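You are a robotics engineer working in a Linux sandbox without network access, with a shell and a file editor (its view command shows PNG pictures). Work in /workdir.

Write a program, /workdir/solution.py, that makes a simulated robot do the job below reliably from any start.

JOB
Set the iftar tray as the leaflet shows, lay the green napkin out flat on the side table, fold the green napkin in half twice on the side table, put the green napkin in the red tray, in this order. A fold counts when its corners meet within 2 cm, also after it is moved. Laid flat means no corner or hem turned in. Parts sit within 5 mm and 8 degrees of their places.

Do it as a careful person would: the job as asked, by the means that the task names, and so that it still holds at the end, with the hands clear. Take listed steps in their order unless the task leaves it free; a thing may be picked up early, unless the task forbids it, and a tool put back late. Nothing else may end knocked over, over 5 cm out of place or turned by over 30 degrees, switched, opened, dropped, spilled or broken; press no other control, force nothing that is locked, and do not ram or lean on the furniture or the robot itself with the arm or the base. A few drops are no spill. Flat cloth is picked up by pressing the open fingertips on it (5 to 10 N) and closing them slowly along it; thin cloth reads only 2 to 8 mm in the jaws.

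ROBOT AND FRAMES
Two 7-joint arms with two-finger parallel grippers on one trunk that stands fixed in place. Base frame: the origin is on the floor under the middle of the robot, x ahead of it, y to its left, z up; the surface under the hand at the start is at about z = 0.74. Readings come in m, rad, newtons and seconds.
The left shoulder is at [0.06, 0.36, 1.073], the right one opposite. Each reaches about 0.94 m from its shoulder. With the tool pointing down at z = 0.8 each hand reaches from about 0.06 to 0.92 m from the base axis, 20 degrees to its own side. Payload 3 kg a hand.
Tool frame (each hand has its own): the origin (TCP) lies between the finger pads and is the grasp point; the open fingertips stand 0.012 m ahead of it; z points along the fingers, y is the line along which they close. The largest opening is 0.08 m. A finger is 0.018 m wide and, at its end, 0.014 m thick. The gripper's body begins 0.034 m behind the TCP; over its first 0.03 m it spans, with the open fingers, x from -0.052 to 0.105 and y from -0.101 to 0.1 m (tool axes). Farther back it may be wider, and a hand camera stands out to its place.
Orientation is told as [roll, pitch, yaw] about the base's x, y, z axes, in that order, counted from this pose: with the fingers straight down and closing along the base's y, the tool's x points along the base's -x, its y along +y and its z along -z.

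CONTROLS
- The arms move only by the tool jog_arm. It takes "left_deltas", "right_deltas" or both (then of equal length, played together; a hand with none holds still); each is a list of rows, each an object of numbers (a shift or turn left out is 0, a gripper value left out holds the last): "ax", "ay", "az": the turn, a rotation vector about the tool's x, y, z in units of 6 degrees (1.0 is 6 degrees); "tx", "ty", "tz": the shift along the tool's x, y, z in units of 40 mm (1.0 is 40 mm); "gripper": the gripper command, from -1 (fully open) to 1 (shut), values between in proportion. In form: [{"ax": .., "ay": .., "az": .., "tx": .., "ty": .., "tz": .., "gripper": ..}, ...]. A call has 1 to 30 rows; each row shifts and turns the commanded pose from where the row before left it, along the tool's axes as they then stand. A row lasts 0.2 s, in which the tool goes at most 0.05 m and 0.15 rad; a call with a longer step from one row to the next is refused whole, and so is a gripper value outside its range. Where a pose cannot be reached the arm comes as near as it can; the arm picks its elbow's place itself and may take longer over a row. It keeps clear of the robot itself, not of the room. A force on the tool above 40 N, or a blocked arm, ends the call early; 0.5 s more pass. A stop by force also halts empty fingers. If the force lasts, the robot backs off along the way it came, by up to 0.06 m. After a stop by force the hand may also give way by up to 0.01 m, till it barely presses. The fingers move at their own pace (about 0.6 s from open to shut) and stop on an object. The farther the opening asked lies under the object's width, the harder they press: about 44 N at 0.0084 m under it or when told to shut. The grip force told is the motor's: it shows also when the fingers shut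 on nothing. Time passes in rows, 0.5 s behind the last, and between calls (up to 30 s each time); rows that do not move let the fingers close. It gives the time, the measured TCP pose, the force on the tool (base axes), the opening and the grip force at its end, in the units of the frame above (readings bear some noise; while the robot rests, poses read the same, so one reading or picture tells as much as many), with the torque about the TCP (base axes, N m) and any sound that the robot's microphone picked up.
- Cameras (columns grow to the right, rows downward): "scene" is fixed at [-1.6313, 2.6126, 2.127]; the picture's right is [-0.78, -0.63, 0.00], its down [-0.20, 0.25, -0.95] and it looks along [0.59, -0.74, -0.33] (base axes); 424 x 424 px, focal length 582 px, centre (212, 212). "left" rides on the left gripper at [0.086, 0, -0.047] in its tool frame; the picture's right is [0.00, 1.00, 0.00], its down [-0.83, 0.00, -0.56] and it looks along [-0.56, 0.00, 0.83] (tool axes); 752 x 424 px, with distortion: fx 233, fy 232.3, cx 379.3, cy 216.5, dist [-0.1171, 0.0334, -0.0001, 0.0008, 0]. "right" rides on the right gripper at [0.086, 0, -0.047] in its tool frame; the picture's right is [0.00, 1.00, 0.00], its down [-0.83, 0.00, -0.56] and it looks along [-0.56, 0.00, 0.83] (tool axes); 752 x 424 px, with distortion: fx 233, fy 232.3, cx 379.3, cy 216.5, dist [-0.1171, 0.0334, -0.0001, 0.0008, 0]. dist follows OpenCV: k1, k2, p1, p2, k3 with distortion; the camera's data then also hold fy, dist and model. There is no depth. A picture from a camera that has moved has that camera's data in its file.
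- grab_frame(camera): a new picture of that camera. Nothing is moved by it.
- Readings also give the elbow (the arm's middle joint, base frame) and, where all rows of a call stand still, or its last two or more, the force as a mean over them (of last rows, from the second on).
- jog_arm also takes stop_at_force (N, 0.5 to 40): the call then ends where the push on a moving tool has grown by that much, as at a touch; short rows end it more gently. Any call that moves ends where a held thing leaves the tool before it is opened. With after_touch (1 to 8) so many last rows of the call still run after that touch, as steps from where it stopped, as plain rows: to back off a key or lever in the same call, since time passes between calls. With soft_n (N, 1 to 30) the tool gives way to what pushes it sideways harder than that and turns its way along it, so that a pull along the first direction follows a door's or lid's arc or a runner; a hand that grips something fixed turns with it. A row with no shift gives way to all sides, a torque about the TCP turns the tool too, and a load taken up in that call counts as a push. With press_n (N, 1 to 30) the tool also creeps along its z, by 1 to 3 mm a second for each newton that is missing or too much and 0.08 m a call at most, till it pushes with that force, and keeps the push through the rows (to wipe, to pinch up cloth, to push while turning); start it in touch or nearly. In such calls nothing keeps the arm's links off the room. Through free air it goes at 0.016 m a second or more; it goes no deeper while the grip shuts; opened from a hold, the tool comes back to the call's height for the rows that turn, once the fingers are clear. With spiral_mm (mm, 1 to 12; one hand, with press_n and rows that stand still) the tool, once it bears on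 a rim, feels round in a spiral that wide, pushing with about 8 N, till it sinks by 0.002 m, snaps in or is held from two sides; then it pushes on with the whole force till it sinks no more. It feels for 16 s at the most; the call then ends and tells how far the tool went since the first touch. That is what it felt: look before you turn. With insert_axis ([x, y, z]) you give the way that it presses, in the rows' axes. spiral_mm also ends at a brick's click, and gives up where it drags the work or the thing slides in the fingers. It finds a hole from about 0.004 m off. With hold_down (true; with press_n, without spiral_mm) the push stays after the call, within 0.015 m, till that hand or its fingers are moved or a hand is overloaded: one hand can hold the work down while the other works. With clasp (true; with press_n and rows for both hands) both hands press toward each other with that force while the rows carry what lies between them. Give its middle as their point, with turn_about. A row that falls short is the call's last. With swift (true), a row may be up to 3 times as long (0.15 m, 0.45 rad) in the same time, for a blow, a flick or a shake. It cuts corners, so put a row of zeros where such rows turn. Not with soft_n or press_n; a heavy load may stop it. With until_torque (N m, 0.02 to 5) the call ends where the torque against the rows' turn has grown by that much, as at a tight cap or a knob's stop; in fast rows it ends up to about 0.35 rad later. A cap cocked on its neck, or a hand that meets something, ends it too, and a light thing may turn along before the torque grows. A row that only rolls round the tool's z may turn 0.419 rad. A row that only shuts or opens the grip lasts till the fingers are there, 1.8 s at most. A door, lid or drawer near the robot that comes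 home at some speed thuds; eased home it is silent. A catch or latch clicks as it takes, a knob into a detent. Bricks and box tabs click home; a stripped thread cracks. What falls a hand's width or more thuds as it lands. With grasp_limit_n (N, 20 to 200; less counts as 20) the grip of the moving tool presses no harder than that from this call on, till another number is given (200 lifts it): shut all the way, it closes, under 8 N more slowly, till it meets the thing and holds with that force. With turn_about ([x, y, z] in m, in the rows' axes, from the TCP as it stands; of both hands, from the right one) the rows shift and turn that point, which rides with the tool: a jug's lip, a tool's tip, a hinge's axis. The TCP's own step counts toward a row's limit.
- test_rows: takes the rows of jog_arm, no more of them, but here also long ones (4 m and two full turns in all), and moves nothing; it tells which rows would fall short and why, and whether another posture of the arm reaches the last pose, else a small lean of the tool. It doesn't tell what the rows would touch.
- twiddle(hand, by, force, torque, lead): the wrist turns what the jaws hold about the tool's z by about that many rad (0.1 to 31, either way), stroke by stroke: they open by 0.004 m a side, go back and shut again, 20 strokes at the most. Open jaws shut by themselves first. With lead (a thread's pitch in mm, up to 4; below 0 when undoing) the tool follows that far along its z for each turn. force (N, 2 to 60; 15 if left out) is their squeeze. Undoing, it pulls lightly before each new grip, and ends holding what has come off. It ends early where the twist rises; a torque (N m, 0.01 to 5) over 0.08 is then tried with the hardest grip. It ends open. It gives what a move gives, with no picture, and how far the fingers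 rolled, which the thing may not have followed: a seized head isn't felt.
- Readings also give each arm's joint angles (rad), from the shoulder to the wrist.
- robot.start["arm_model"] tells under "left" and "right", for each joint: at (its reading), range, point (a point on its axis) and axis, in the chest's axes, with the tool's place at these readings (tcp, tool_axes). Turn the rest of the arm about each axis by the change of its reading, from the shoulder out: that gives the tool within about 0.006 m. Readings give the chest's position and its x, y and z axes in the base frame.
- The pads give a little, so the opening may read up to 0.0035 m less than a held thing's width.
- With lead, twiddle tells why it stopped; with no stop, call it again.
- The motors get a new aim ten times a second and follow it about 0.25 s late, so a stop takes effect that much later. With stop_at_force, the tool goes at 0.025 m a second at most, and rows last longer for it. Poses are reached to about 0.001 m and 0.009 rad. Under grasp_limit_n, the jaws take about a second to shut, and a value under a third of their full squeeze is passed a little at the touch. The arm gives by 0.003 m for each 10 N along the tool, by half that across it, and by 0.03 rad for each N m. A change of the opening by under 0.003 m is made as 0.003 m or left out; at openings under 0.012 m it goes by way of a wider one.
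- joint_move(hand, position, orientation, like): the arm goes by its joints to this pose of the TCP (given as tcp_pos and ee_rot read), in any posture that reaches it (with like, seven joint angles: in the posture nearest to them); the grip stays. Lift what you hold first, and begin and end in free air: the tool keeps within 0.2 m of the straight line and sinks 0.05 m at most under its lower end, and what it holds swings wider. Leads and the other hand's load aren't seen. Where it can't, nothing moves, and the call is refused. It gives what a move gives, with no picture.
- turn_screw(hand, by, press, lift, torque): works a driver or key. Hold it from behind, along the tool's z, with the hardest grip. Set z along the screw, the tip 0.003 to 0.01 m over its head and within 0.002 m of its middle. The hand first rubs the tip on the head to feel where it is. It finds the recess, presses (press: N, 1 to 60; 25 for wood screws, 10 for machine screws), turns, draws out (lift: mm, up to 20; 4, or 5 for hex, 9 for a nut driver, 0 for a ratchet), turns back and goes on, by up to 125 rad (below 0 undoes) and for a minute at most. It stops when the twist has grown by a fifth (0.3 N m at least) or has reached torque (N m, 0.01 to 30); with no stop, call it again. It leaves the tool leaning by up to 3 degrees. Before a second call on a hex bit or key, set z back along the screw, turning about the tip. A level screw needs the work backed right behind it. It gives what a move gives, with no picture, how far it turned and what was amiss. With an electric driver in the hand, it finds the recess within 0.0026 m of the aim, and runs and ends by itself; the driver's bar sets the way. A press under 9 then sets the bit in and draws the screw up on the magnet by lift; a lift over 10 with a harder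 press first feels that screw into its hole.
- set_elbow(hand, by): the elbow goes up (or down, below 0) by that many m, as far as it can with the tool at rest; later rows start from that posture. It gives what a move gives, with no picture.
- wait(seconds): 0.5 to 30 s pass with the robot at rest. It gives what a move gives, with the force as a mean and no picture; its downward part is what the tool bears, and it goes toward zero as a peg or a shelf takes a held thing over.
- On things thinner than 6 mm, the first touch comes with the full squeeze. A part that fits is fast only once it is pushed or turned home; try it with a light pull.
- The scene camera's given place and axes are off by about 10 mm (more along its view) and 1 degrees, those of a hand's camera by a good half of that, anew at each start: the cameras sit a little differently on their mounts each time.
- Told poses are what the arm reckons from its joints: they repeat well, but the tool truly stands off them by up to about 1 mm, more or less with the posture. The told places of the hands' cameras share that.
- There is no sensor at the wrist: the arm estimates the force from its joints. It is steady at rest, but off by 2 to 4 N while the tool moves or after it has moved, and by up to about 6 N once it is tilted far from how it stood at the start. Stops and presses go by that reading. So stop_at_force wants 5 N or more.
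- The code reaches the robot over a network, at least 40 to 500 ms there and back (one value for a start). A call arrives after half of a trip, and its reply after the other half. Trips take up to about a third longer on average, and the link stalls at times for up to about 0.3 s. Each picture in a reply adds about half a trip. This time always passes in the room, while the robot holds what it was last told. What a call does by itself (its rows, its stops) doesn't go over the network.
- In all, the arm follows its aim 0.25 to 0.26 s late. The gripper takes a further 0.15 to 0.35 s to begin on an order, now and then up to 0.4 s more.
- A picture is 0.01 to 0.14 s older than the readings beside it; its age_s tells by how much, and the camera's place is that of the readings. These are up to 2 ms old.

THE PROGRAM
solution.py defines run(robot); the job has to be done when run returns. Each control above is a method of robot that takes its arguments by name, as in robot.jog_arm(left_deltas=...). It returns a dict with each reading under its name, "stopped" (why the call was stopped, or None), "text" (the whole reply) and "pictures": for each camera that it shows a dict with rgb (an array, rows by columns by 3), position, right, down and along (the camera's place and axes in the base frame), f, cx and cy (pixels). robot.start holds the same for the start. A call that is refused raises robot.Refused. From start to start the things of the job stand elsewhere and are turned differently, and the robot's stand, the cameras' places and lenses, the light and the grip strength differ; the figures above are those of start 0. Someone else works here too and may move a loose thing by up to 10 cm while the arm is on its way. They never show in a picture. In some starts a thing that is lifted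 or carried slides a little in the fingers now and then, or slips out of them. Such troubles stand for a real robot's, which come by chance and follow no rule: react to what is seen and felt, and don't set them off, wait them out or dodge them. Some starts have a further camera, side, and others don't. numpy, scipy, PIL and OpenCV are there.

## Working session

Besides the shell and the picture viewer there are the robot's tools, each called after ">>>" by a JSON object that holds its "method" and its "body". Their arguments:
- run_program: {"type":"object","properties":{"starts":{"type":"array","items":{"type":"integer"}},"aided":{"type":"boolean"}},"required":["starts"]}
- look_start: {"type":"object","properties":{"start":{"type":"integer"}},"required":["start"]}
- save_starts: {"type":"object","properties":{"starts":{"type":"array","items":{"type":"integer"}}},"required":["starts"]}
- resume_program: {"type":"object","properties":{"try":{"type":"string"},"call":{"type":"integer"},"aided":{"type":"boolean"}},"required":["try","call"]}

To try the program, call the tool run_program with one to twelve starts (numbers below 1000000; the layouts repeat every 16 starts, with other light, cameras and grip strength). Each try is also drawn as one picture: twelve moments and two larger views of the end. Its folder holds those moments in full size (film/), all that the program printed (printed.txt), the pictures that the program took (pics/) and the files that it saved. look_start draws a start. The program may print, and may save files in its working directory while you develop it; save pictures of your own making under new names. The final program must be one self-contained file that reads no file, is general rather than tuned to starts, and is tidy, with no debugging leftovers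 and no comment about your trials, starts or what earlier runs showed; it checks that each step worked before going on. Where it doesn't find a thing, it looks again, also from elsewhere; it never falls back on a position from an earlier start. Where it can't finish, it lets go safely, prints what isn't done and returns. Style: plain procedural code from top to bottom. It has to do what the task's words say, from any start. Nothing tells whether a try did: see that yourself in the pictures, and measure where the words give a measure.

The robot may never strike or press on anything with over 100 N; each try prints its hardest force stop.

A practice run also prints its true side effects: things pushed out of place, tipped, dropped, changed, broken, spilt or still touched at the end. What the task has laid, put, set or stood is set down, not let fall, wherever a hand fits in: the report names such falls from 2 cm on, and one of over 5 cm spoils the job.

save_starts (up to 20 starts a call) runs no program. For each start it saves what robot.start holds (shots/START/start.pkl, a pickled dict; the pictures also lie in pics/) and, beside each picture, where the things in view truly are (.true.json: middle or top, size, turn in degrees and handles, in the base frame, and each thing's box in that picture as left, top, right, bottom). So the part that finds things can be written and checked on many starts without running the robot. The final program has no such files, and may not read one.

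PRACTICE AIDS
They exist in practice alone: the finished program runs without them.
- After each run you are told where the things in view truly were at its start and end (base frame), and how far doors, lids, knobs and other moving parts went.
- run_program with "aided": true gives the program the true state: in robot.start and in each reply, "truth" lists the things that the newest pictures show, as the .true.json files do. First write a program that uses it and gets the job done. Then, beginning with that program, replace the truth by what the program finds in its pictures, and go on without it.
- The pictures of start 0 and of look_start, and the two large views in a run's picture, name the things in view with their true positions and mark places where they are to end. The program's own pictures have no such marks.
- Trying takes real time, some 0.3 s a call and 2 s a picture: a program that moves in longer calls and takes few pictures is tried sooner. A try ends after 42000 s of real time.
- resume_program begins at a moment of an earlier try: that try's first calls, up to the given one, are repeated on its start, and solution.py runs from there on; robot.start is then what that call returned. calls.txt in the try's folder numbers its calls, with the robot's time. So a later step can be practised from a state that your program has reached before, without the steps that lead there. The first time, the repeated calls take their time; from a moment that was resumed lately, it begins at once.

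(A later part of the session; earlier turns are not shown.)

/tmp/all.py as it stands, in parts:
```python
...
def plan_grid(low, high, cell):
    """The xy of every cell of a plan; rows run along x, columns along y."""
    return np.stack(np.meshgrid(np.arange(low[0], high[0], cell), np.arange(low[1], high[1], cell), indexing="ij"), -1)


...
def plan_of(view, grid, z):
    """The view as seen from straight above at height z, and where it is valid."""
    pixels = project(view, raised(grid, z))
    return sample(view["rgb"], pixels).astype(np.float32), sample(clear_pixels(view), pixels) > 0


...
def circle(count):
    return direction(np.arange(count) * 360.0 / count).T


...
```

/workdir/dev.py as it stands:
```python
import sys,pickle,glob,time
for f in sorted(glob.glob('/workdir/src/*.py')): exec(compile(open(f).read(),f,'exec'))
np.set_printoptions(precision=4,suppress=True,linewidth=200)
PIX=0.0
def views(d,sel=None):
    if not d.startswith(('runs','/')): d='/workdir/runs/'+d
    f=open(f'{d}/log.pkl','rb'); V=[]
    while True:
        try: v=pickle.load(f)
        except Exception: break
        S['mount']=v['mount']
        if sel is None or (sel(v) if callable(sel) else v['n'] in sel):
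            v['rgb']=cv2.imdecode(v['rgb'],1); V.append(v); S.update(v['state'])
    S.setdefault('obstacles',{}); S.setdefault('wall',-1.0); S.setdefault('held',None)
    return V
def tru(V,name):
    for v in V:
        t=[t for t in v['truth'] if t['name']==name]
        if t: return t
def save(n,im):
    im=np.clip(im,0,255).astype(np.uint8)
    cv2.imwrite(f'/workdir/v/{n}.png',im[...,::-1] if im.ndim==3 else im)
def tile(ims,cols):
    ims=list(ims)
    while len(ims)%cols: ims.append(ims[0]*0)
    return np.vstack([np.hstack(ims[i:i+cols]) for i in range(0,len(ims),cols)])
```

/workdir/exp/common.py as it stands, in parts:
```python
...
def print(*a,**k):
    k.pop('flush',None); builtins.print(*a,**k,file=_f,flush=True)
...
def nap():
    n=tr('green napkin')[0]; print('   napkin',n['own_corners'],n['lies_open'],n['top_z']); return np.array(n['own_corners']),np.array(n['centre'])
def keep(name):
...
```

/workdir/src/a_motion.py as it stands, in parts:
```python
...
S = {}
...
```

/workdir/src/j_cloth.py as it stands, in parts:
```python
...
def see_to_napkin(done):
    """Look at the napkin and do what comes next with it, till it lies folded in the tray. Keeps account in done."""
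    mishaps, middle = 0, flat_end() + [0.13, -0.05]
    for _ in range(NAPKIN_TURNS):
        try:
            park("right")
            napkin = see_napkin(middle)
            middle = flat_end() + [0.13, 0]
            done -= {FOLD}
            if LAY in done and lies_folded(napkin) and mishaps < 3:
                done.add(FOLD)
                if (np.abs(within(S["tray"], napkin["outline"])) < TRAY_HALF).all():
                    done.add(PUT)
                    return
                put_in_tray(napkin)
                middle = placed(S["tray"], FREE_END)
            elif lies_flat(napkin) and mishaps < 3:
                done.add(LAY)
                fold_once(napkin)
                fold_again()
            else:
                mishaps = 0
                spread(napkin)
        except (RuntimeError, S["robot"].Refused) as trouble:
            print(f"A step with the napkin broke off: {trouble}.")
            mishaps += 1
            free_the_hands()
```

```bash
cd /workdir; python3 - <<'E'
exec(open('dev.py').read())
V=views('093_start57')
last=None
for v in V:
    t=[t for t in (v['truth'] or []) if t['name']=='red tray' and 'centre' in t]
    if t and (t[0]['centre']!=last): print(v['n'],v['tag'],t[0]['centre'],t[0]['yaw']); last=t[0]['centre']
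E
grep -n "call 5[3-6][0-9]\|! 5[3-6]\|ELBOW NO 5\|elbow 5" runs/093_start57/log.txt | cut -c1-250; ls runs/093_start57/ runs/093_start57/film; grep -n "joints" runs/093_start57/log.txt | sed -n 12,30p
```

```text
0 _go/attempt/look_round/find_tray [0.464, 0.047, 0.748] -85.0
104 _go/see_to_napkin/spread/spread/take_lowest_corner [0.511, 0.138, 0.748] -105.0
252:  [pic 99 left call 531 t 703.2 _go/see_to_napkin/spread/spread/take_lowest_corner]
253:  [pic 100 left call 534 t 705.8 _go/see_to_napkin/spread/spread/take_lowest_corner]
254:lowest_tip call 534 t 705.8: [..] [0.5213 0.2016 1.55  ] -> (array([0.5109, 0.2153, 1.2679]), array([-0.0804,  0.4885,  0.8689]), np.float64(70.29753839901522))
258:   fingers call 540 t 714.5 2182 None [0.5097 0.2253 1.2847] [-108.9 -150.8   53.4] F [-2.4 -1.3  0.4] gap 0.0496 0.2
262:free_the_hands call 547 t 727.2: -> None
266:  [pic 101 left call 553 t 737.6 _go/see_to_napkin/see_napkin]
267:  [pic 102 left call 556 t 740.1 _go/see_to_napkin/see_napkin]
268:see_napkin call 556 t 740.1: [0.405  0.4341] -> {..}
271:  [pic 103 right call 562 t 750.6 _go/see_to_napkin/spread/spread/lift_napkin/pinch/hover]
272:pinch call 567 t 757.0: {..} -> None
273:    call 567 t 757.0 2324 None [0.5337 0.2531 0.7729] [68.8 -0.4  0.7] F [ 0.9  0.6 -1. ] gap 0.0099 27.6
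274:lift_napkin call 569 t 760.4: right {..} -> True
runs/093_start57/:
calls.txt
film
film.png
log.pkl
log.txt
nap291.pkl
nap396.pkl
nap504.pkl
nap556.pkl
nap662.pkl
nap829.pkl
pics
printed.txt
room.pkl
set114.pkl
set141.pkl
set165.pkl
set189.pkl
set212.pkl
set236.pkl
set260.pkl
set284.pkl
set91.pkl
solution.py

runs/093_start57/film:
00_0s.png
01_45s.png
02_91s.png
03_133s.png
04_192s.png
05_275s.png
06_347s.png
07_480s.png
08_660s.png
09_820s.png
10_958s.png
11_1102s.png
233:   joints swung [-0.7   0.01  0.15  1.87  0.37  1.5  -2.19] [-0.06 -0.56  0.    2.68  0.    1.03 -0.59] [0.13 0.4  1.39] [-0.04 -0.35  1.38]
236:   joints  [-1.25 -0.78  0.71  2.94  0.57  0.99 -2.11] [-0.06 -0.56  0.    2.68  0.    1.03 -0.59] [0.05 0.17 1.34] [-0.04 -0.35  1.38]
238:   joints swung [-0.11 -0.74 -0.62  2.95 -0.5   0.95 -1.31] [-0.06 -0.56  0.    2.68  0.    1.03 -0.59] [-0.11  0.39  1.35] [-0.04 -0.35  1.38]
242:   joints swung [-0.6  -0.28 -0.03  2.44 -0.01  0.99 -1.4 ] [-0.06 -0.56  0.    2.68  0.    1.03 -0.59] [0.05 0.36 1.4 ] [-0.04 -0.35  1.38]
247:   joints  [-0.59 -0.28 -0.03  2.44 -0.01  0.99 -1.4 ] [ 0.7   0.62  0.65  1.28 -0.56  0.87  0.38] [0.05 0.36 1.4 ] [ 0.21 -0.17  1.29]
259:   joints swung [-1.06  0.59  1.07  2.34  1.83  2.28 -2.2 ] [ 0.05  0.18  0.94  1.24  0.02  0.58 -0.17] [0.22 0.51 1.31] [ 0.16 -0.29  1.38]
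260:   joints swung [-0.61 -0.28 -0.02  2.44  0.    0.99 -1.41] [ 0.05  0.18  0.94  1.24  0.02  0.58 -0.17] [0.05 0.36 1.4 ] [ 0.16 -0.29  1.38]
263:   joints  [-0.61 -0.28 -0.02  2.44  0.    0.99 -1.41] [ 0.05  0.18  0.94  1.24  0.02  0.58 -0.17] [0.05 0.36 1.4 ] [ 0.16 -0.29  1.38]
265:   joints swung [-0.61 -0.28 -0.02  2.44  0.    0.99 -1.41] [ 0.74  0.11  0.14  1.24  0.27  0.6  -0.29] [0.05 0.36 1.4 ] [ 0.14 -0.27  1.38]
270:   joints swung [ 0.32 -0.09  0.14  2.27 -0.29  1.12 -0.96] [ 0.18 -0.56 -0.22  2.66 -0.14  1.04 -0.47] [0.11 0.33 1.4 ] [-0.04 -0.4   1.38]
275:   joints  [-0.12 -0.32 -0.48  2.44 -0.18  1.   -1.27] [ 0.68  0.38  0.26  1.56 -0.03  0.69 -0.14] [0.02 0.39 1.4 ] [ 0.2  -0.22  1.34]
286:   joints swung [-0.29 -0.32  0.33  1.72  0.11  1.72 -1.09] [ 0.57  0.02 -0.21  2.14  1.29  1.18 -2.06] [0.04 0.33 1.4 ] [ 0.14 -0.33  1.39]
288:   joints  [-0.29 -0.32  0.33  1.72  0.11  1.72 -1.09] [ 0.57  0.02 -0.21  2.14  1.29  1.18 -2.06] [0.04 0.33 1.4 ] [ 0.14 -0.33  1.39]
310:   joints  [ 0.14 -0.16  0.22  1.5   0.04  1.8  -2.77] [ 0.58  0.41 -0.05  1.92  1.96  1.45 -2.38] [0.09 0.34 1.4 ] [ 0.23 -0.25  1.33]
313:   joints  [-0.67 -0.29 -0.18  2.59  0.25  1.15 -2.55] [ 1.43  0.39 -0.29  1.9   0.44  0.59 -0.72] [0.04 0.36 1.4 ] [ 0.11 -0.17  1.34]
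317:   joints swung [-0.67 -0.29 -0.18  2.59  0.25  1.15 -2.55] [-0.06 -0.56  0.    2.68  0.    1.03 -0.58] [0.04 0.36 1.4 ] [-0.04 -0.35  1.38]
321:   joints swung [ 0.02 -0.58 -0.01  2.76 -0.38  0.99 -1.35] [-0.06 -0.56  0.    2.67  0.    1.03 -0.58] [-0.04  0.36  1.38] [-0.04 -0.35  1.38]
326:   joints  [-0.21 -0.31 -0.4   2.44 -0.14  1.   -1.3 ] [ 0.91  0.57  0.28  1.26 -0.25  0.81  0.18] [0.03 0.39 1.4 ] [ 0.19 -0.16  1.3 ]
337:   joints swung [-0.28 -0.31  0.33  1.71  0.1   1.72 -1.09] [ 0.6   0.02 -0.24  2.14  1.3   1.19 -2.06] [0.05 0.33 1.4 ] [ 0.14 -0.33  1.39]
```

```bash
cd /workdir; python3 - <<'E'
exec(open('dev.py').read())
V=views('093_start57',range(92,106))
for v in V: print(v['n'],v['tag'][-40:],v['tool'][0],[(t['name'],t.get('centre')) for t in v['truth'] if t['name'] in('red tray','tea glass','glass cover','date bowl')])
D={v['n']:v for v in V}
save('a',tile([cv2.resize(D[n]['rgb'],None,fx=.8,fy=.8) for n in (94,95,101,102,103,104)],2))
E
sed -n 560,575p runs/093_start57/calls.txt; cat runs/093_start57/printed.txt | head
```

```text
92 d/spread/take_side_corner/turn_and_watch [ 0.4564 -0.0158  1.12  ] [('red tray', [0.464, 0.047, 0.748]), ('tea glass', [0.566, 0.003, 0.792]), ('glass cover', [0.566, 0.004, 0.846]), ('date bowl', [0.555, 0.102, 0.756]), ('red tray', None)]
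93 d/spread/take_side_corner/turn_and_watch [ 0.4446 -0.0127  1.1202] [('red tray', [0.464, 0.047, 0.748]), ('tea glass', [0.566, 0.003, 0.792]), ('glass cover', [0.566, 0.004, 0.846]), ('date bowl', [0.555, 0.102, 0.756]), ('red tray', None)]
94 _go/see_to_napkin/see_napkin [0.4047 0.4043 1.0288] [('red tray', [0.464, 0.047, 0.748]), ('tea glass', [0.566, 0.003, 0.792]), ('glass cover', [0.566, 0.004, 0.846]), ('date bowl', [0.555, 0.102, 0.756]), ('red tray', None)]
95 in/spread/spread/lift_napkin/pinch/hover [0.3924 0.345  0.805 ] [('red tray', [0.464, 0.047, 0.748]), ('tea glass', [0.566, 0.003, 0.792]), ('glass cover', [0.566, 0.004, 0.846]), ('date bowl', [0.555, 0.102, 0.756]), ('red tray', None)]
96 _napkin/spread/spread/take_lowest_corner [0.5593 0.3798 1.2004] [('red tray', [0.464, 0.047, 0.748]), ('tea glass', [0.566, 0.003, 0.792]), ('glass cover', [0.566, 0.004, 0.846]), ('date bowl', [0.555, 0.102, 0.756]), ('red tray', None)]
97 _napkin/spread/spread/take_lowest_corner [0.5968 0.1721 1.1636] [('red tray', [0.464, 0.047, 0.748]), ('tea glass', [0.566, 0.003, 0.792]), ('glass cover', [0.566, 0.004, 0.846]), ('date bowl', [0.555, 0.102, 0.756]), ('red tray', None)]
98 _napkin/spread/spread/take_lowest_corner [0.5267 0.1597 1.1652] [('red tray', [0.464, 0.047, 0.748]), ('tea glass', [0.566, 0.003, 0.792]), ('glass cover', [0.566, 0.004, 0.846]), ('date bowl', [0.555, 0.102, 0.756]), ('red tray', None)]
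99 _napkin/spread/spread/take_lowest_corner [0.4808 0.2156 1.1647] [('red tray', [0.464, 0.047, 0.748]), ('tea glass', [0.566, 0.003, 0.792]), ('glass cover', [0.566, 0.004, 0.846]), ('date bowl', [0.555, 0.102, 0.756]), ('red tray', None)]
100 _napkin/spread/spread/take_lowest_corner [0.5032 0.2771 1.1642] [('red tray', [0.464, 0.047, 0.748]), ('tea glass', [0.566, 0.003, 0.792]), ('glass cover', [0.566, 0.004, 0.846]), ('date bowl', [0.555, 0.102, 0.756]), ('red tray', None)]
101 _go/see_to_napkin/see_napkin [0.4049 0.4043 1.029 ] [('red tray', [0.464, 0.047, 0.748]), ('tea glass', [0.566, 0.003, 0.792]), ('glass cover', [0.566, 0.004, 0.846]), ('date bowl', [0.555, 0.102, 0.756]), ('red tray', None)]
102 _go/see_to_napkin/see_napkin [0.5042 0.1894 1.0303] [('red tray', [0.464, 0.047, 0.748]), ('tea glass', [0.566, 0.003, 0.792]), ('glass cover', [0.566, 0.004, 0.846]), ('date bowl', [0.555, 0.102, 0.756]), ('red tray', None)]
103 in/spread/spread/lift_napkin/pinch/hover [0.5358 0.2541 0.8072] [('red tray', [0.464, 0.047, 0.748]), ('tea glass', [0.566, 0.003, 0.792]), ('glass cover', [0.566, 0.004, 0.846]), ('date bowl', [0.555, 0.102, 0.756]), ('red tray', None)]
104 _napkin/spread/spread/take_lowest_corner [0.5599 0.3802 1.2022] [('red tray', [0.511, 0.138, 0.748]), ('tea glass', [0.571, -0.023, 0.778]), ('glass cover', [0.526, -0.214, 0.766]), ('date bowl', [0.622, 0.096, 0.756]), ('red tray', None)]
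105 _napkin/spread/spread/take_lowest_corner [0.5961 0.1732 1.164 ] [('red tray', [0.511, 0.138, 0.748]), ('tea glass', [0.571, -0.023, 0.778]), ('glass cover', [0.526, -0.214, 0.766]), ('date bowl', [0.622, 0.096, 0.756]), ('red tray', None)]
560 745.8 s test_rows
561 750.6 s jog_arm
562 750.7 s grab_frame
563 750.8 s test_rows
564 752.4 s jog_arm
565 755.7 s jog_arm
566 755.8 s test_rows
567 757.0 s jog_arm
568 757.0 s test_rows
569 760.4 s jog_arm
570 760.5 s test_rows
571 763.3 s jog_arm
572 763.4 s test_rows
573 768.5 s jog_arm
574 768.6 s grab_frame
575 768.7 s test_rows
```

View /workdir/v/a.png

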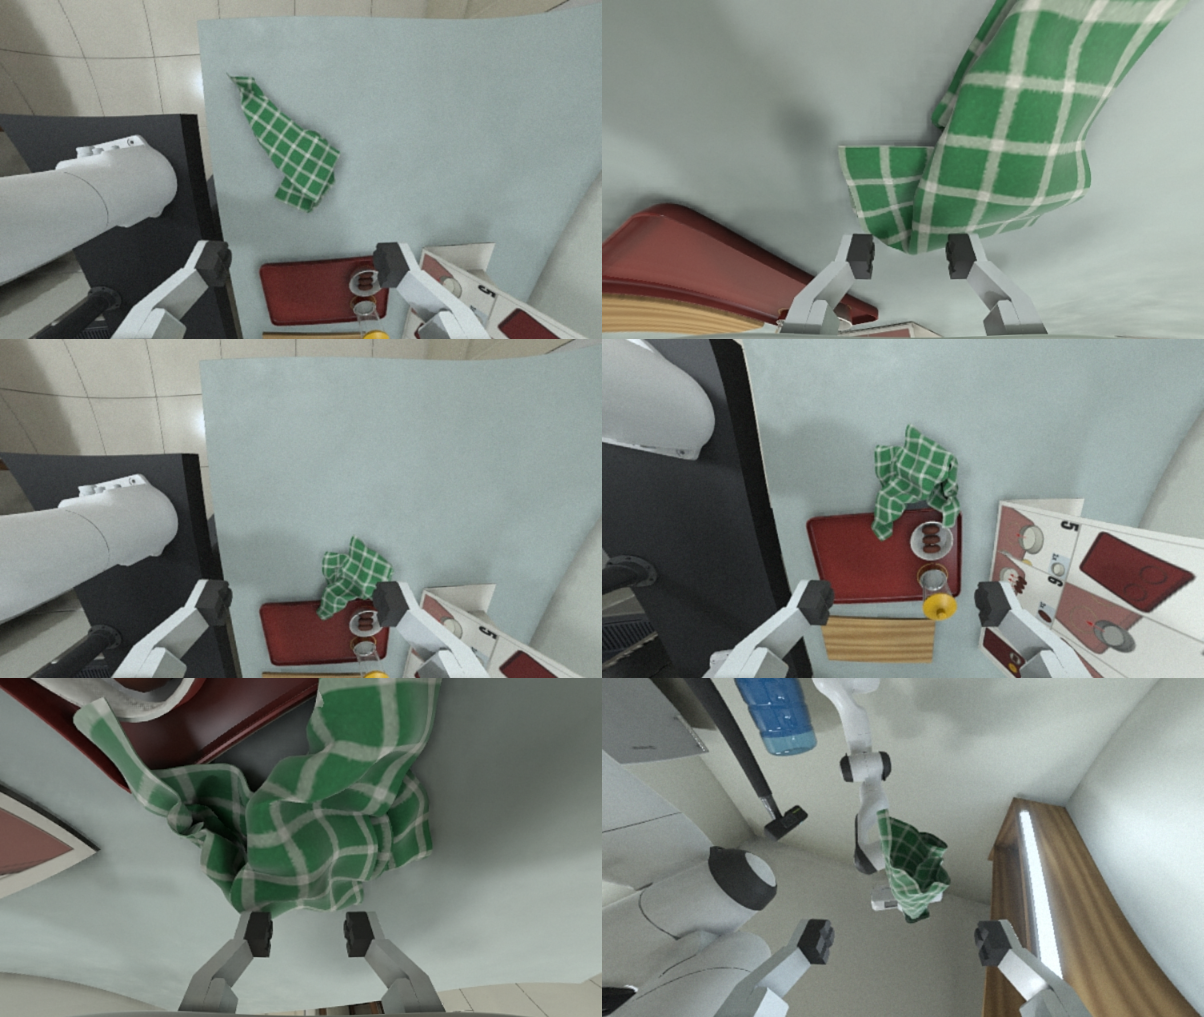

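```bash
cd /workdir; cat sl.sh; for d in runs/092_start49 runs/093_start{55,63,54,59,53,56,62,68}; do echo "== $d"; grep "area \|broke off\|chosen\|shut left\|shut right\|lay_flat\|EXC\|DONE" $d/log.txt | sed -n '/area/,$p' | sed 's/np.float64//g; s/\[ */[/g; s/  */ /g; s/A step with the napkin broke off/X/; s/area \([0-9.]*\) . \(\[[^]]*\]\).*flat \(.\) folded \(.\) TRUE open/AREA \1 \2 F\3\4/' | cut -c1-110; done
```

```text
#!/bin/bash
for d in runs/$1_start*; do echo "== ${d##*_}"; grep -E "area|cands|chosen|rel |broke|shut|stretched|EXC|ELBOW|^ +! |HUNG" $d/log.txt | grep -v "\[pic" | sed 's/  */ /g; s/\[ /[/g' | cut -c1-${2:-170}; done
== runs/092_start49
 AREA 0.356 [0.538 -0.021 60.945] F00 0.36 top 0.79 dist [70, 105, 139, 145, 212, 236]
 shut left left [-19 -25 -6] gap 0.0 right [34 11 40] gap 0.0022 span 0.288
X: the left hand missed the corner.
trail_down broke off: a pose is out of reach.
 AREA 0.304 [0.505 0.23 -22.249] F00 0.32 top 0.784 dist [57, 116, 169, 187, 189, 194]
 shut left left [24 22 41] gap 0.0 right [19 -1 38] gap 0.0035 span 0.24
X: the left hand missed the corner.
trail_down broke off: a pose is out of reach.
 AREA 0.301 [0.534 0.24 -59.612] F00 0.33 top 0.771 dist [176, 193, 197, 202, 268, 275]
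 shut left left [20 0 -4] gap 0.0018 right [57 -42 46] gap 0.003 span 0.209
 chosen cost -0.80 yaw 33 final 90 [-47 -67 -302] askew 0 sense 1
 shut right left [22 0 -1] gap 0.0018 right [1 -1 -25] gap 0.0018 span 0.297
lay_flat call 488 t 646.6: 90 -> None
 AREA 0.950 [0.542 0.162 88.854] F10 0.94 top 0.753 dist [296, 298, 298, 299, 417, 425]
 AREA 0.243 [0.508 0.082 0.955] F01 0.26 top 0.768 dist [1, 12, 12, 88, 88, 100]
 shut left left [-50 17 36] gap 0.0026 right [-572 650 306] gap 0.08 span 1.013
 AREA 0.261 [0.469 -0.237 76.651] F00 0.26 top 0.774 dist [8, 15, 20, 29, 34, 34]
 shut left left [3 1 -17] gap 0.0018 right [4 -28 72] gap 0.0019 span 0.325
 chosen cost -0.32 yaw 5 final 90 [-29 -48 -273] askew 25 sense 1
 shut right left [3 0 -17] gap 0.0018 right [13 -4 -12] gap 0.0091 span 0.264
lay_flat call 654 t 900.2: 90 -> None
 AREA 0.970 [0.582 0.168 -89.269] F10 0.98 top 0.755 dist [297, 300, 301, 303, 415, 433]
 AREA 0.250 [0.511 0.088 90. ] F01 0.26 top 0.757 dist [7, 7, 9, 13, 15, 19]
 shut left left [-76 -10 126] gap 0.0032 right [-557 639 308] gap 0.08 span 1.014
 AREA 0.243 [0.474 -0.24 -11.041] F01 0.26 top 0.76 dist [5, 6, 7, 9, 13, 16]
DONE {'lay the napkin out flat', 'fold the napkin in half twice', 'set the tray as the leaflet shows', 'put th
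== runs/093_start55
 AREA 0.346 [0.45 0.122 58.201] F00 0.36 top 0.798 dist [74, 126, 152, 186, 197, 250]
 shut left left [3 0 -15] gap 0.0018 right [45 -12 19] gap 0.002 span 0.315
 chosen cost -0.47 yaw 70 final -90 [-33 -43 -285] askew 0 sense -1
 shut right left [4 0 -17] gap 0.0018 right [14 -1 6] gap 0.0 span 0.275
 chosen cost -0.58 yaw 70 final -90 [-34 -43 -285] askew 0 sense -1
 shut right left [4 0 -16] gap 0.0018 right [9 -1 -3] gap 0.0015 span 0.276
lay_flat call 412 t 678.4: -90 -> None
 AREA 0.912 [0.541 0.288 -85.865] F00 0.94 top 0.765 dist [271, 301, 305, 307, 411, 425]
 shut left left [4 0 -13] gap 0.0018 right [52 -32 10] gap 0.002 span 0.332
 chosen cost -0.54 yaw -58 final 90 [26 -53 -283] askew 5 sense 1
 shut right left [4 0 -13] gap 0.0018 right [9 -2 -16] gap 0.0018 span 0.275
lay_flat call 519 t 859.0: 90 -> None
 AREA 0.975 [0.538 0.283 -89.586] F10 0.99 top 0.744 dist [303, 303, 304, 308, 424, 436]
 AREA 0.256 [0.508 0.138 -88.636] F01 0.28 top 0.76 dist [5, 11, 12, 14, 23, 25]
 shut left left [-76 -3 123] gap 0.0025 right [-539 618 308] gap 0.08 span 0.992
 AREA 0.278 [0.468 -0.108 -83.454] F00 0.29 top 0.765 dist [13, 19, 21, 32, 35, 48]
 shut left left [-10 -1 -13] gap 0.0018 right [128 -42 34] gap 0.002 span 0.264
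 chosen cost -0.35 yaw 10 final -90 [31 -46 -283] askew -30 sense -1
 shut right left [-12 0 -12] gap 0.0018 right [15 -1 -7] gap 0.0018 span 0.273
lay_flat call 683 t 1175.7: -90 -> None
 AREA 0.990 [0.54 0.284 -86.031] F10 1.0 top 0.748 dist [300, 306, 308, 308, 431, 434]
 AREA 0.252 [0.506 0.135 87.639] F01 0.27 top 0.764 dist [4, 8, 9, 20, 27, 27]
 shut left left [-85 -1 116] gap 0.0022 right [-539 623 311] gap 0.0795 span 0.991
 AREA 0.263 [0.465 -0.101 -82.235] F00 0.27 top 0.768 dist [7, 23, 28, 34, 41, 62]
 shut left left [10 0 -13] gap 0.0018 right [77 -41 30] gap 0.002 span 0.28
 chosen cost -0.63 yaw -5 final 90 [-31 -60 -287] askew 0 sense 1
 shut right left [11 1 -12] gap 0.0018 right [6 3 -28] gap 0.0018 span 0.28
lay_flat call 847 t 1487.3: 90 -> None
 AREA 0.978 [0.521 0.275 90. ] F10 0.98 top 0.749 dist [300, 301, 303, 307, 425, 430]
 AREA 0.253 [0.499 0.131 -87.337] F00 0.27 top 0.762 dist [6, 11, 15, 15, 16, 27]
 shut left left [17 0 -14] gap 0.0018 right [121 -22 38] gap 0.0018 span 0.245
 chosen cost -0.80 yaw 53 final -90 [-55 -69 -278] askew 0 sense -1
 shut right left [15 0 -13] gap 0.0018 right [15 0 -21] gap 0.0018 span 0.275
lay_flat call 986 t 1741.4: -90 -> None
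 AREA 0.870 [0.539 0.277 0.235] F00 0.88 top 0.769 dist [225, 284, 298, 306, 363, 418]
EXC Enough() [('main', 2224), ('_go', 2229), ('see_to_napkin', 2046), ('spread', 2219), ('limit', 2218)]
== runs/093_start63
 AREA 0.381 [0.529 0.13 49.853] F00 0.39 top 0.787 dist [70, 152, 165, 186, 216, 241]
 shut left left [-4 -1 -27] gap 0.0017 right [46 8 18] gap 0.002 span 0.356
 chosen cost -0.62 yaw 13 final -90 [41 -70 -266] askew 0 sense -1
 shut right left [-6 0 -26] gap 0.0017 right [10 0 -16] gap 0.0017 span 0.263
lay_flat call 366 t 508.1: -90 -> None
 AREA 0.982 [0.534 0.248 3.859] F10 0.98 top 0.75 dist [299, 301, 304, 307, 427, 430]
 AREA 0.248 [0.496 0.147 -89.363] F01 0.27 top 0.756 dist [1, 5, 5, 5, 6, 9]
 shut left left [-80 -6 134] gap 0.0032 right [-556 658 306] gap 0.08 span 1.026
 AREA 0.240 [0.375 -0.167 -87.184] F01 0.26 top 0.758 dist [3, 3, 4, 9, 10, 10]
DONE {'put the napkin in the tray', 'fold the napkin in half twice', 'set the tray as the leaflet shows', 'lay
== runs/093_start54
 AREA 0.283 [0.41 0.13 73.355] F00 0.29 top 0.795 dist [56, 81, 101, 126, 171, 186]
 shut left left [9 0 -24] gap 0.0016 right [33 13 4] gap 0.002 span 0.302
 chosen cost -0.52 yaw 61 final -90 [-20 -62 -261] askew 0 sense -1
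 shut right left [7 9 -20] gap 0.0016 right [9 0 -13] gap 0.002 span 0.254
lay_flat call 462 t 823.5: -90 -> None
 AREA 0.915 [0.543 0.322 0.238] F00 0.94 top 0.748 dist [285, 294, 301, 306, 415, 423]
 shut left left [2 0 -16] gap 0.002 right [56 -8 39] gap 0.002 span 0.322
 chosen cost -0.80 yaw -212 final -90 [-59 67 -279] askew 0 sense 1
 shut right left [2 0 -16] gap 0.0016 right [-2 2 -25] gap 0.002 span 0.278
lay_flat call 570 t 1026.0: -90 -> None
 AREA 0.663 [0.497 0.307 -2.526] F00 0.67 top 0.768 dist [150, 269, 270, 277, 287, 407]
 shut left left [2 0 -15] gap 0.0016 right [63 15 25] gap 0.002 span 0.295
 chosen cost -0.44 yaw -217 final -90 [-35 54 -297] askew 0 sense 1
 shut right left [3 0 -16] gap 0.0016 right [-8 -67 4] gap 0.0 span 0.291
 chosen cost -0.40 yaw -220 final -90 [-40 51 -298] askew 15 sense 1
 shut right left [3 0 -16] gap 0.0016 right [-2 -59 15] gap 0.0016 span 0.292
lay_flat call 732 t 1311.0: -90 -> None
 AREA 0.751 [0.517 0.305 -85.665] F00 0.75 top 0.768 dist [167, 197, 245, 280, 295, 412]
 shut left left [8 0 -11] gap 0.0016 right [38 -11 50] gap 0.002 span 0.314
 chosen cost -0.61 yaw 46 final 90 [-56 -21 -265] askew 0 sense 1
 shut right left [8 0 -11] gap 0.0016 right [11 0 -13] gap 0.0023 span 0.257
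lay_flat call 839 t 1506.0: 90 -> None
 AREA 0.470 [0.457 0.254 -46.5 ] F00 0.5 top 0.76 dist [28, 269, 289, 293, 304, 420]
 shut left left [-16 0 -19] gap 0.0016 right [43 -2 27] gap 0.002 span 0.284
 chosen cost -0.80 yaw -27 final -90 [88 -56 -277] askew 0 sense -1
 shut right left [-16 1 -18] gap 0.0016 right [9 -1 -16] gap 0.0016 span 0.278
lay_flat call 947 t 1708.6: -90 -> None
 AREA 0.848 [0.531 0.329 3. ] F00 0.91 top 0.746 dist [274, 281, 301, 302, 404, 415]
EXC Enough() [('main', 2224), ('_go', 2229), ('see_to_napkin', 2046), ('spread', 2219), ('limit', 2218)]
== runs/093_start59
 AREA 0.341 [0.515 0.008 -19.359] F00 0.33 top 0.792 dist [28, 79, 83, 149, 202, 214]
 shut left left [-3 0 -14] gap 0.0017 right [9 38 30] gap 0.0025 span 0.317
 chosen cost -0.48 yaw -215 final -90 [-18 41 -280] askew 20 sense 1
 shut right left [-4 0 -15] gap 0.0017 right [6 1 -15] gap 0.0025 span 0.271
lay_flat call 464 t 600.8: -90 -> None
 AREA 0.372 [0.405 0.192 -86.987] F00 0.38 top 0.769 dist [78, 131, 169, 282, 294, 337]
 shut left left [5 0 -15] gap 0.0017 right [61 -4 44] gap 0.002 span 0.272
 chosen cost -0.80 yaw -44 final 90 [35 -49 -283] askew 0 sense 1
 shut right left [3 0 -15] gap 0.0017 right [13 11 11] gap 0.002 span 0.276
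lay_flat call 573 t 750.8: 90 -> None
 AREA 0.608 [0.387 0.18 62.577] F00 0.62 top 0.766 dist [122, 180, 273, 284, 293, 409]
 shut left left [-74 -9 18] gap 0.0 right [35 -2 10] gap 0.0017 span 0.227
X: the left hand missed the corner.
trail_down broke off: a pose is out of reach.
 AREA 0.197 [0.519 0.218 -52.496] F00 0.21 top 0.793 dist [29, 37, 39, 56, 59, 88]
 shut left left [-1 -2 -20] gap 0.0017 right [29 -29 15] gap 0.002 span 0.303
 chosen cost 0.31 yaw -152 final -90 [-5 61 -264] askew -30 sense -1
 shut right left [0 -3 -18] gap 0.0017 right [13 1 -13] gap 0.0022 span 0.257
lay_flat call 728 t 979.3: -90 -> None
 AREA 0.570 [0.449 0.243 -83.53 ] F00 0.57 top 0.782 dist [130, 156, 211, 234, 282, 324]
 shut left left [-20 8 -14] gap 0.0017 right [57 -28 29] gap 0.002 span 0.26
 chosen cost -0.77 yaw -17 final -90 [40 -62 -288] askew 0 sense -1
 shut right left [-17 -11 -11] gap 0.0017 right [8 1 -20] gap 0.0017 span 0.281
lay_flat call 834 t 1123.2: -90 -> None
 AREA 0.963 [0.473 0.237 -86.634] F10 0.95 top 0.753 dist [293, 294, 299, 300, 417, 421]
 AREA 0.247 [0.505 0.13 0. ] F01 0.26 top 0.759 dist [4, 5, 8, 14, 16, 18]
 shut left left [-72 -1 125] gap 0.0025 right [-540 628 309] gap 0.0801 span 0.994
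 AREA 0.258 [0.387 -0.195 -70.589] F00 0.27 top 0.765 dist [5, 9, 12, 16, 16, 19]
EXC Enough() [('main', 2224), ('_go', 2229), ('see_to_napkin', 2046), ('spread', 2219), ('limit', 2218)]
== runs/093_start53
 AREA 0.262 [0.508 0.23 -1.302] F00 0.28 top 0.789 dist [41, 46, 65, 129, 158, 164]
 shut left left [48 14 8] gap 0.0018 right [18 34 31] gap 0.002 span 0.225
X: no side corner of the napkin hangs free.
 AREA 0.305 [0.459 0.358 -63.638] F00 0.33 top 0.783 dist [21, 133, 151, 206, 224, 314]
 shut left left [3 1 7] gap 0.0015 right [2 0 95] gap 0.0037 span 0.209
 chosen cost -0.59 yaw -13 final 90 [20 -60 -302] askew 0 sense 1
 shut right left [3 0 7] gap 0.0015 right [11 -4 -16] gap 0.0018 span 0.292
lay_flat call 517 t 752.7: 90 -> None
 AREA 0.953 [0.493 0.326 -2.342] F10 0.96 top 0.751 dist [290, 299, 300, 301, 409, 432]
 AREA 0.228 [0.482 0.188 -1.061] F01 0.26 top 0.765 dist [8, 10, 10, 13, 13, 20]
 shut left left [-73 -2 115] gap 0.0027 right [-532 659 304] gap 0.08 span 1.008
 AREA 0.255 [0.388 -0.057 -83.797] F01 0.26 top 0.766 dist [8, 15, 15, 16, 17, 22]
DONE {'lay the napkin out flat', 'set the tray as the leaflet shows', 'fold the napkin in half twice', 'put th
== runs/093_start56
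 AREA 0.278 [0.536 0.001 11.014] F00 0.29 top 0.789 dist [46, 70, 89, 131, 170, 188]
 shut left left [2 2 -21] gap 0.0016 right [17 -30 47] gap 0.0014 span 0.312
 chosen cost -0.13 yaw 23 final -90 [23 -54 -264] askew -30 sense -1
 shut right left [3 1 -19] gap 0.0016 right [19 0 -6] gap 0.0016 span 0.255
lay_flat call 404 t 662.8: -90 -> None
 AREA 0.984 [0.51 0.188 2.423] F10 0.99 top 0.745 dist [302, 303, 305, 306, 426, 434]
 AREA 0.247 [0.508 0.094 0.988] F01 0.27 top 0.76 dist [3, 5, 6, 10, 12, 12]
 shut left left [-67 -5 138] gap 0.003 right [-548 620 307] gap 0.0799 span 0.995
 AREA 0.256 [0.597 -0.213 -63.625] F01 0.26 top 0.765 dist [2, 8, 8, 10, 17, 18]
DONE {'lay the napkin out flat', 'put the napkin in the tray', 'fold the napkin in half twice', 'set the tray 
== runs/093_start62
 AREA 0.359 [0.494 0.083 67.671] F00 0.37 top 0.794 dist [76, 128, 145, 189, 198, 256]
 shut left left [6 0 -13] gap 0.0018 right [47 -7 22] gap 0.0019 span 0.312
 chosen cost -0.66 yaw 58 final -90 [-6 -63 -275] askew 0 sense -1
 shut right left [7 -1 -13] gap 0.0018 right [4 -1 -15] gap 0.0026 span 0.268
lay_flat call 399 t 554.4: -90 -> None
 AREA 0.419 [0.432 0.203 -58.358] F00 0.44 top 0.758 dist [149, 165, 189, 279, 286, 431]
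 shut left left [4 0 -15] gap 0.0018 right [38 -38 36] gap 0.0021 span 0.319
 chosen cost -0.77 yaw 49 final -90 [-4 -64 -276] askew 0 sense -1
 shut right left [4 -1 -15] gap 0.0018 right [8 0 -15] gap 0.0018 span 0.268
lay_flat call 505 t 704.3: -90 -> None
 AREA 0.968 [0.537 0.275 90. ] F10 0.97 top 0.747 dist [300, 302, 303, 305, 418, 437]
 AREA 0.251 [0.508 0.139 -0.849] F01 0.27 top 0.758 dist [4, 12, 13, 22, 23, 35]
 shut left left [-75 0 107] gap 0.0027 right [-548 616 308] gap 0.08 span 0.988
 AREA 0.249 [0.502 -0.13 82.213] F01 0.27 top 0.763 dist [5, 11, 11, 14, 16, 16]
DONE {'fold the napkin in half twice', 'set the tray as the leaflet shows', 'lay the napkin out flat', 'put th
== runs/093_start68
 AREA 0.306 [0.402 0.022 61.991] F00 0.31 top 0.793 dist [58, 70, 83, 136, 192, 205]
 shut left left [0 -1 -14] gap 0.0018 right [33 14 36] gap 0.0021 span 0.272
 chosen cost -0.26 yaw 30 final -90 [32 -76 -301] askew 0 sense -1
 shut right left [-1 0 -12] gap 0.0018 right [-16 12 -3] gap 0.0 span 0.298
 chosen cost -0.33 yaw 28 final -90 [28 -66 -274] askew -10 sense -1
 shut right left [-1 0 -13] gap 0.0018 right [11 0 -17] gap 0.0018 span 0.268
lay_flat call 503 t 631.0: -90 -> None
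 AREA 0.980 [0.582 0.166 0. ] F10 0.99 top 0.748 dist [302, 304, 304, 304, 424, 434]
 AREA 0.252 [0.51 0.103 0. ] F01 0.27 top 0.757 dist [3, 5, 7, 11, 13, 13]
 shut left left [-79 -5 129] gap 0.0029 right [-550 621 306] gap 0.0796 span 0.993
 AREA 0.241 [0.369 -0.207 -4.994] F01 0.27 top 0.759 dist [2, 4, 4, 11, 12, 13]
DONE {'fold the napkin in half twice', 'lay the napkin out flat', 'put the napkin in the tray', 'set the tray 
```

```bash
cd /workdir; cat > t39.py <<'E'
import sys,re,glob,numpy as np,ast
np.set_printoptions(linewidth=200)
for d in sum([sorted(glob.glob(f'runs/{r}_start*')) for r in sys.argv[1:]],[]):
    L=[l for l in open(d+'/log.txt') if '[pic' not in l]
    for i,l in enumerate(L):
        m=re.match(r'(fold_once|fold_again|slide_over_edge|put_in_tray) call (\d+)',l)
        if m:
            n=next(x for x in L[i:i+4] if x.startswith('   napkin'))
            C=np.array(ast.literal_eval(n[n.index('[['):n.index(']]')+2]))
            if m[1]=='fold_once':
                o=np.argsort(-C[:,1]); P=[o[:2],o[2:]]; P=[p[np.argsort(-C[p,2])] for p in P]
                a=[x for x in L[:i] if x.startswith('   area')][-1]
                print(d[5:],m[2],'flat',re.sub(r'\s+',' ',a[8:44]),re.search(r'open \S+ top \S+',a)[0],'| 1st L',((C[P[0][0]]-C[P[0][1]])*1000).round().astype(int),'R',((C[P[1][0]]-C[P[1][1]])*1000).round().astype(int)); order=np.r_[P[0],P[1]]
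            else: print('      ',m[1][:6],m[2],((C[order]-C[order[3]])*1000).round().astype(int)[:3].tolist(),'max',int(1000*np.linalg.norm(C[:,None]-C,axis=2).max()))
E
python3 t39.py 086 092 093
```

```text
086_start56 404 flat 0.991 1 [0.503 0.185 2.904] [305. 30 open 1.0 top 0.746 | 1st L [ 1 -4  1] R [0 1 0]
       fold_a 417 [[-9, 4, 2], [0, 4, 3], [1, 2, 0]] max 10
       slide_ 431 [[-8, 3, 2], [0, 4, 3], [1, 1, 0]] max 9
       put_in 445 [[-3, -12, 0], [4, -11, 0], [0, 2, 1]] max 14
086_start58 638 flat 0.978 1 [ 0.464 0.36 90. ] [305. open 0.98 top 0.747 | 1st L [-2  5  0] R [ 4 -2  2]
       fold_a 651 [[7, 14, 3], [-3, 15, 2], [2, -4, 2]] max 19
       slide_ 664 [[7, 14, 3], [-3, 15, 2], [2, -4, 2]] max 19
       put_in 678 [[2, -17, -1], [-10, -7, -1], [0, 2, -1]] max 19
086_start60 531 flat 0.991 1 [ 0.523 0.315 -89.272] [3 open 0.99 top 0.747 | 1st L [-4  1  0] R [4 0 1]
       fold_a 545 [[10, 13, 6], [-1, -4, 4], [4, 0, 1]] max 20
       slide_ 558 [[11, 13, 6], [-1, -3, 4], [4, 0, 1]] max 20
       put_in 572 [[5, -14, -2], [1, -3, -2], [0, 2, -2]] max 16
086_start68 425 flat 0.987 1 [ 0.578 0.172 -88.668] [3 open 0.99 top 0.747 | 1st L [-3  5  0] R [ 2 -1  1]
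       fold_a 438 [[3, 7, 2], [-6, 6, 2], [2, -1, 1]] max 10
       slide_ 450 [[3, 8, 2], [-6, 5, 2], [2, -1, 1]] max 10
       put_in 464 [[3, -10, -2], [-7, -2, -1], [-1, 1, -1]] max 12
092_start49 509 flat 0.950 1 [ 0.542 0.162 88.854] [305. open 0.94 top 0.753 | 1st L [-17  -5   1] R [0 1 1]
       fold_a 522 [[-26, 85, 2], [1, -12, 4], [-1, 0, 1]] max 100
       slide_ 535 [[-22, 86, 1], [4, -11, 1], [0, 0, 1]] max 100
       put_in 549 [[2, 12, -9], [-27, -7, -9], [6, -6, 1]] max 34
092_start49 674 flat 0.970 1 [ 0.582 0.168 -89.269] [3 open 0.98 top 0.755 | 1st L [-3  4  0] R [-4  5  0]
       fold_a 687 [[1, 17, 9], [-4, 5, 7], [-4, 6, 0]] max 19
       slide_ 699 [[2, 17, 9], [-4, 5, 7], [-4, 5, 0]] max 19
       put_in 713 [[-3, -16, 0], [-3, -9, 0], [-4, -3, 3]] max 16
093_start53 538 flat 0.953 1 [ 0.493 0.326 -2.342] [309. open 0.96 top 0.751 | 1st L [  4 -13   6] R [  2 -13   2]
       fold_a 551 [[3, 7, 3], [8, -6, 2], [0, -13, 3]] max 20
       slide_ 564 [[3, 7, 3], [7, -3, 1], [0, -14, 3]] max 21
       put_in 578 [[-8, 10, -10], [12, -1, -9], [0, 12, -10]] max 22
093_start55 540 flat 0.975 1 [ 0.538 0.283 -89.586] [3 open 0.99 top 0.744 | 1st L [ 5 -9  1] R [  0 -10   1]
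       fold_a 553 [[1, 14, 1], [5, 11, 2], [-2, -11, 1]] max 25
       slide_ 566 [[1, 14, 1], [4, 11, 2], [-3, -11, 1]] max 25
       put_in 580 [[-4, -19, -2], [12, -33, -2], [-4, 13, -2]] max 48
093_start55 703 flat 0.990 1 [ 0.54 0.284 -86.031] [3 open 1.0 top 0.748 | 1st L [3 5 1] R [10  3  0]
       fold_a 716 [[3, -3, 2], [17, 21, 1], [9, 2, 0]] max 27
       slide_ 729 [[4, -2, 2], [17, 22, 1], [10, 3, 0]] max 27
       put_in 743 [[29, -26, -13], [41, -46, -12], [24, -23, -8]] max 62
093_start55 868 flat 0.978 1 [ 0.521 0.275 90. ] [304. open 0.98 top 0.749 | 1st L [-20  12   0] R [-2 15  0]
       fold_a 881 [[6, 15, 2], [11, 25, 3], [0, 15, 0]] max 27
093_start56 424 flat 0.984 1 [0.51 0.188 2.423] [305. 30 open 0.99 top 0.745 | 1st L [-4  3  0] R [ 6 -3  2]
       fold_a 439 [[11, 6, 3], [3, -4, 1], [6, -3, 1]] max 12
       slide_ 453 [[11, 5, 3], [4, -5, 1], [6, -4, 1]] max 12
       put_in 467 [[14, -12, -2], [6, -6, -2], [2, 1, -1]] max 18
093_start59 856 flat 0.963 1 [ 0.473 0.237 -86.634] [3 open 0.95 top 0.753 | 1st L [-27  10   0] R [  0 -11  13]
       fold_a 871 [[-8, -15, 6], [-5, -15, 3], [0, -14, 3]] max 18
       slide_ 884 [[-7, -14, 6], [-4, -14, 3], [1, -14, 3]] max 16
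       put_in 898 [[15, -4, -4], [1, 9, -4], [6, 10, -4]] max 19
093_start62 525 flat 0.968 1 [ 0.537 0.275 90. ] [307. open 0.97 top 0.747 | 1st L [  4 -11   2] R [-3 13  0]
       fold_a 538 [[0, 35, 2], [2, 12, 1], [-2, 13, 0]] max 35
       slide_ 551 [[0, 35, 2], [2, 12, 1], [-2, 13, 0]] max 35
       put_in 565 [[-14, -8, 0], [-2, -16, -1], [-3, -11, 2]] max 16
093_start63 386 flat 0.982 1 [0.534 0.248 3.859] [303. 30 open 0.98 top 0.75 | 1st L [-2  4  0] R [1 1 0]
       fold_a 399 [[1, 5, 3], [-5, -2, 1], [0, -1, 1]] max 9
       slide_ 412 [[1, 5, 3], [-5, -2, 1], [-1, -1, 1]] max 9
       put_in 426 [[5, -8, -5], [-2, -2, -4], [-1, 1, -3]] max 10
093_start68 522 flat 0.980 1 [0.582 0.166 0. ] [303. 30 open 0.99 top 0.748 | 1st L [0 5 0] R [ 1 -3  1]
       fold_a 535 [[6, 10, 2], [-5, 2, 2], [1, -3, 1]] max 13
       slide_ 547 [[6, 9, 2], [-6, 1, 2], [1, -3, 1]] max 14
       put_in 561 [[5, -10, -2], [-4, -1, -1], [-1, 2, 0]] max 13
```

```bash
cd /workdir; cat > t40.py <<'E'
exec(open('dev.py').read())
ims=[]
for d in sum([sorted(glob.glob(f'runs/{r}_start*')) for r in sys.argv[1:]],[]):
    for v in views(d,lambda v:v['tag'].endswith('see_napkin')):
        t=[t for t in v['truth'] if t['name']=='green napkin']
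        if not t: continue
        C=np.array(t[0]['own_corners']); m=np.linalg.norm(C[:,None]-C,axis=2).max()
        if m>0.11 or not .24<t[0]['lies_open']<.31: continue
        S['mount']=v['mount']; c=np.array(t[0]['centre'][:2])
        g=plan_grid(c-.11,c+.11,.001); rgb,_=plan_of(v,g,.748); im=np.ascontiguousarray(np.clip(rgb,0,255).astype(np.uint8)[::-1,::-1])
        for p in C: q=219-(p[:2]-g[0,0])/.001; cv2.circle(im,(int(q[1]),int(q[0])),2,(255,0,255),-1)
        cv2.putText(im,f"{d[-2:]} {m*1000:.0f}",(2,14),0,.5,(255,255,0),1); ims.append(im[:220,:220])
save('a',tile(ims,7))
E
python3 t40.py 086 092 093
```

```text
(no output)
```

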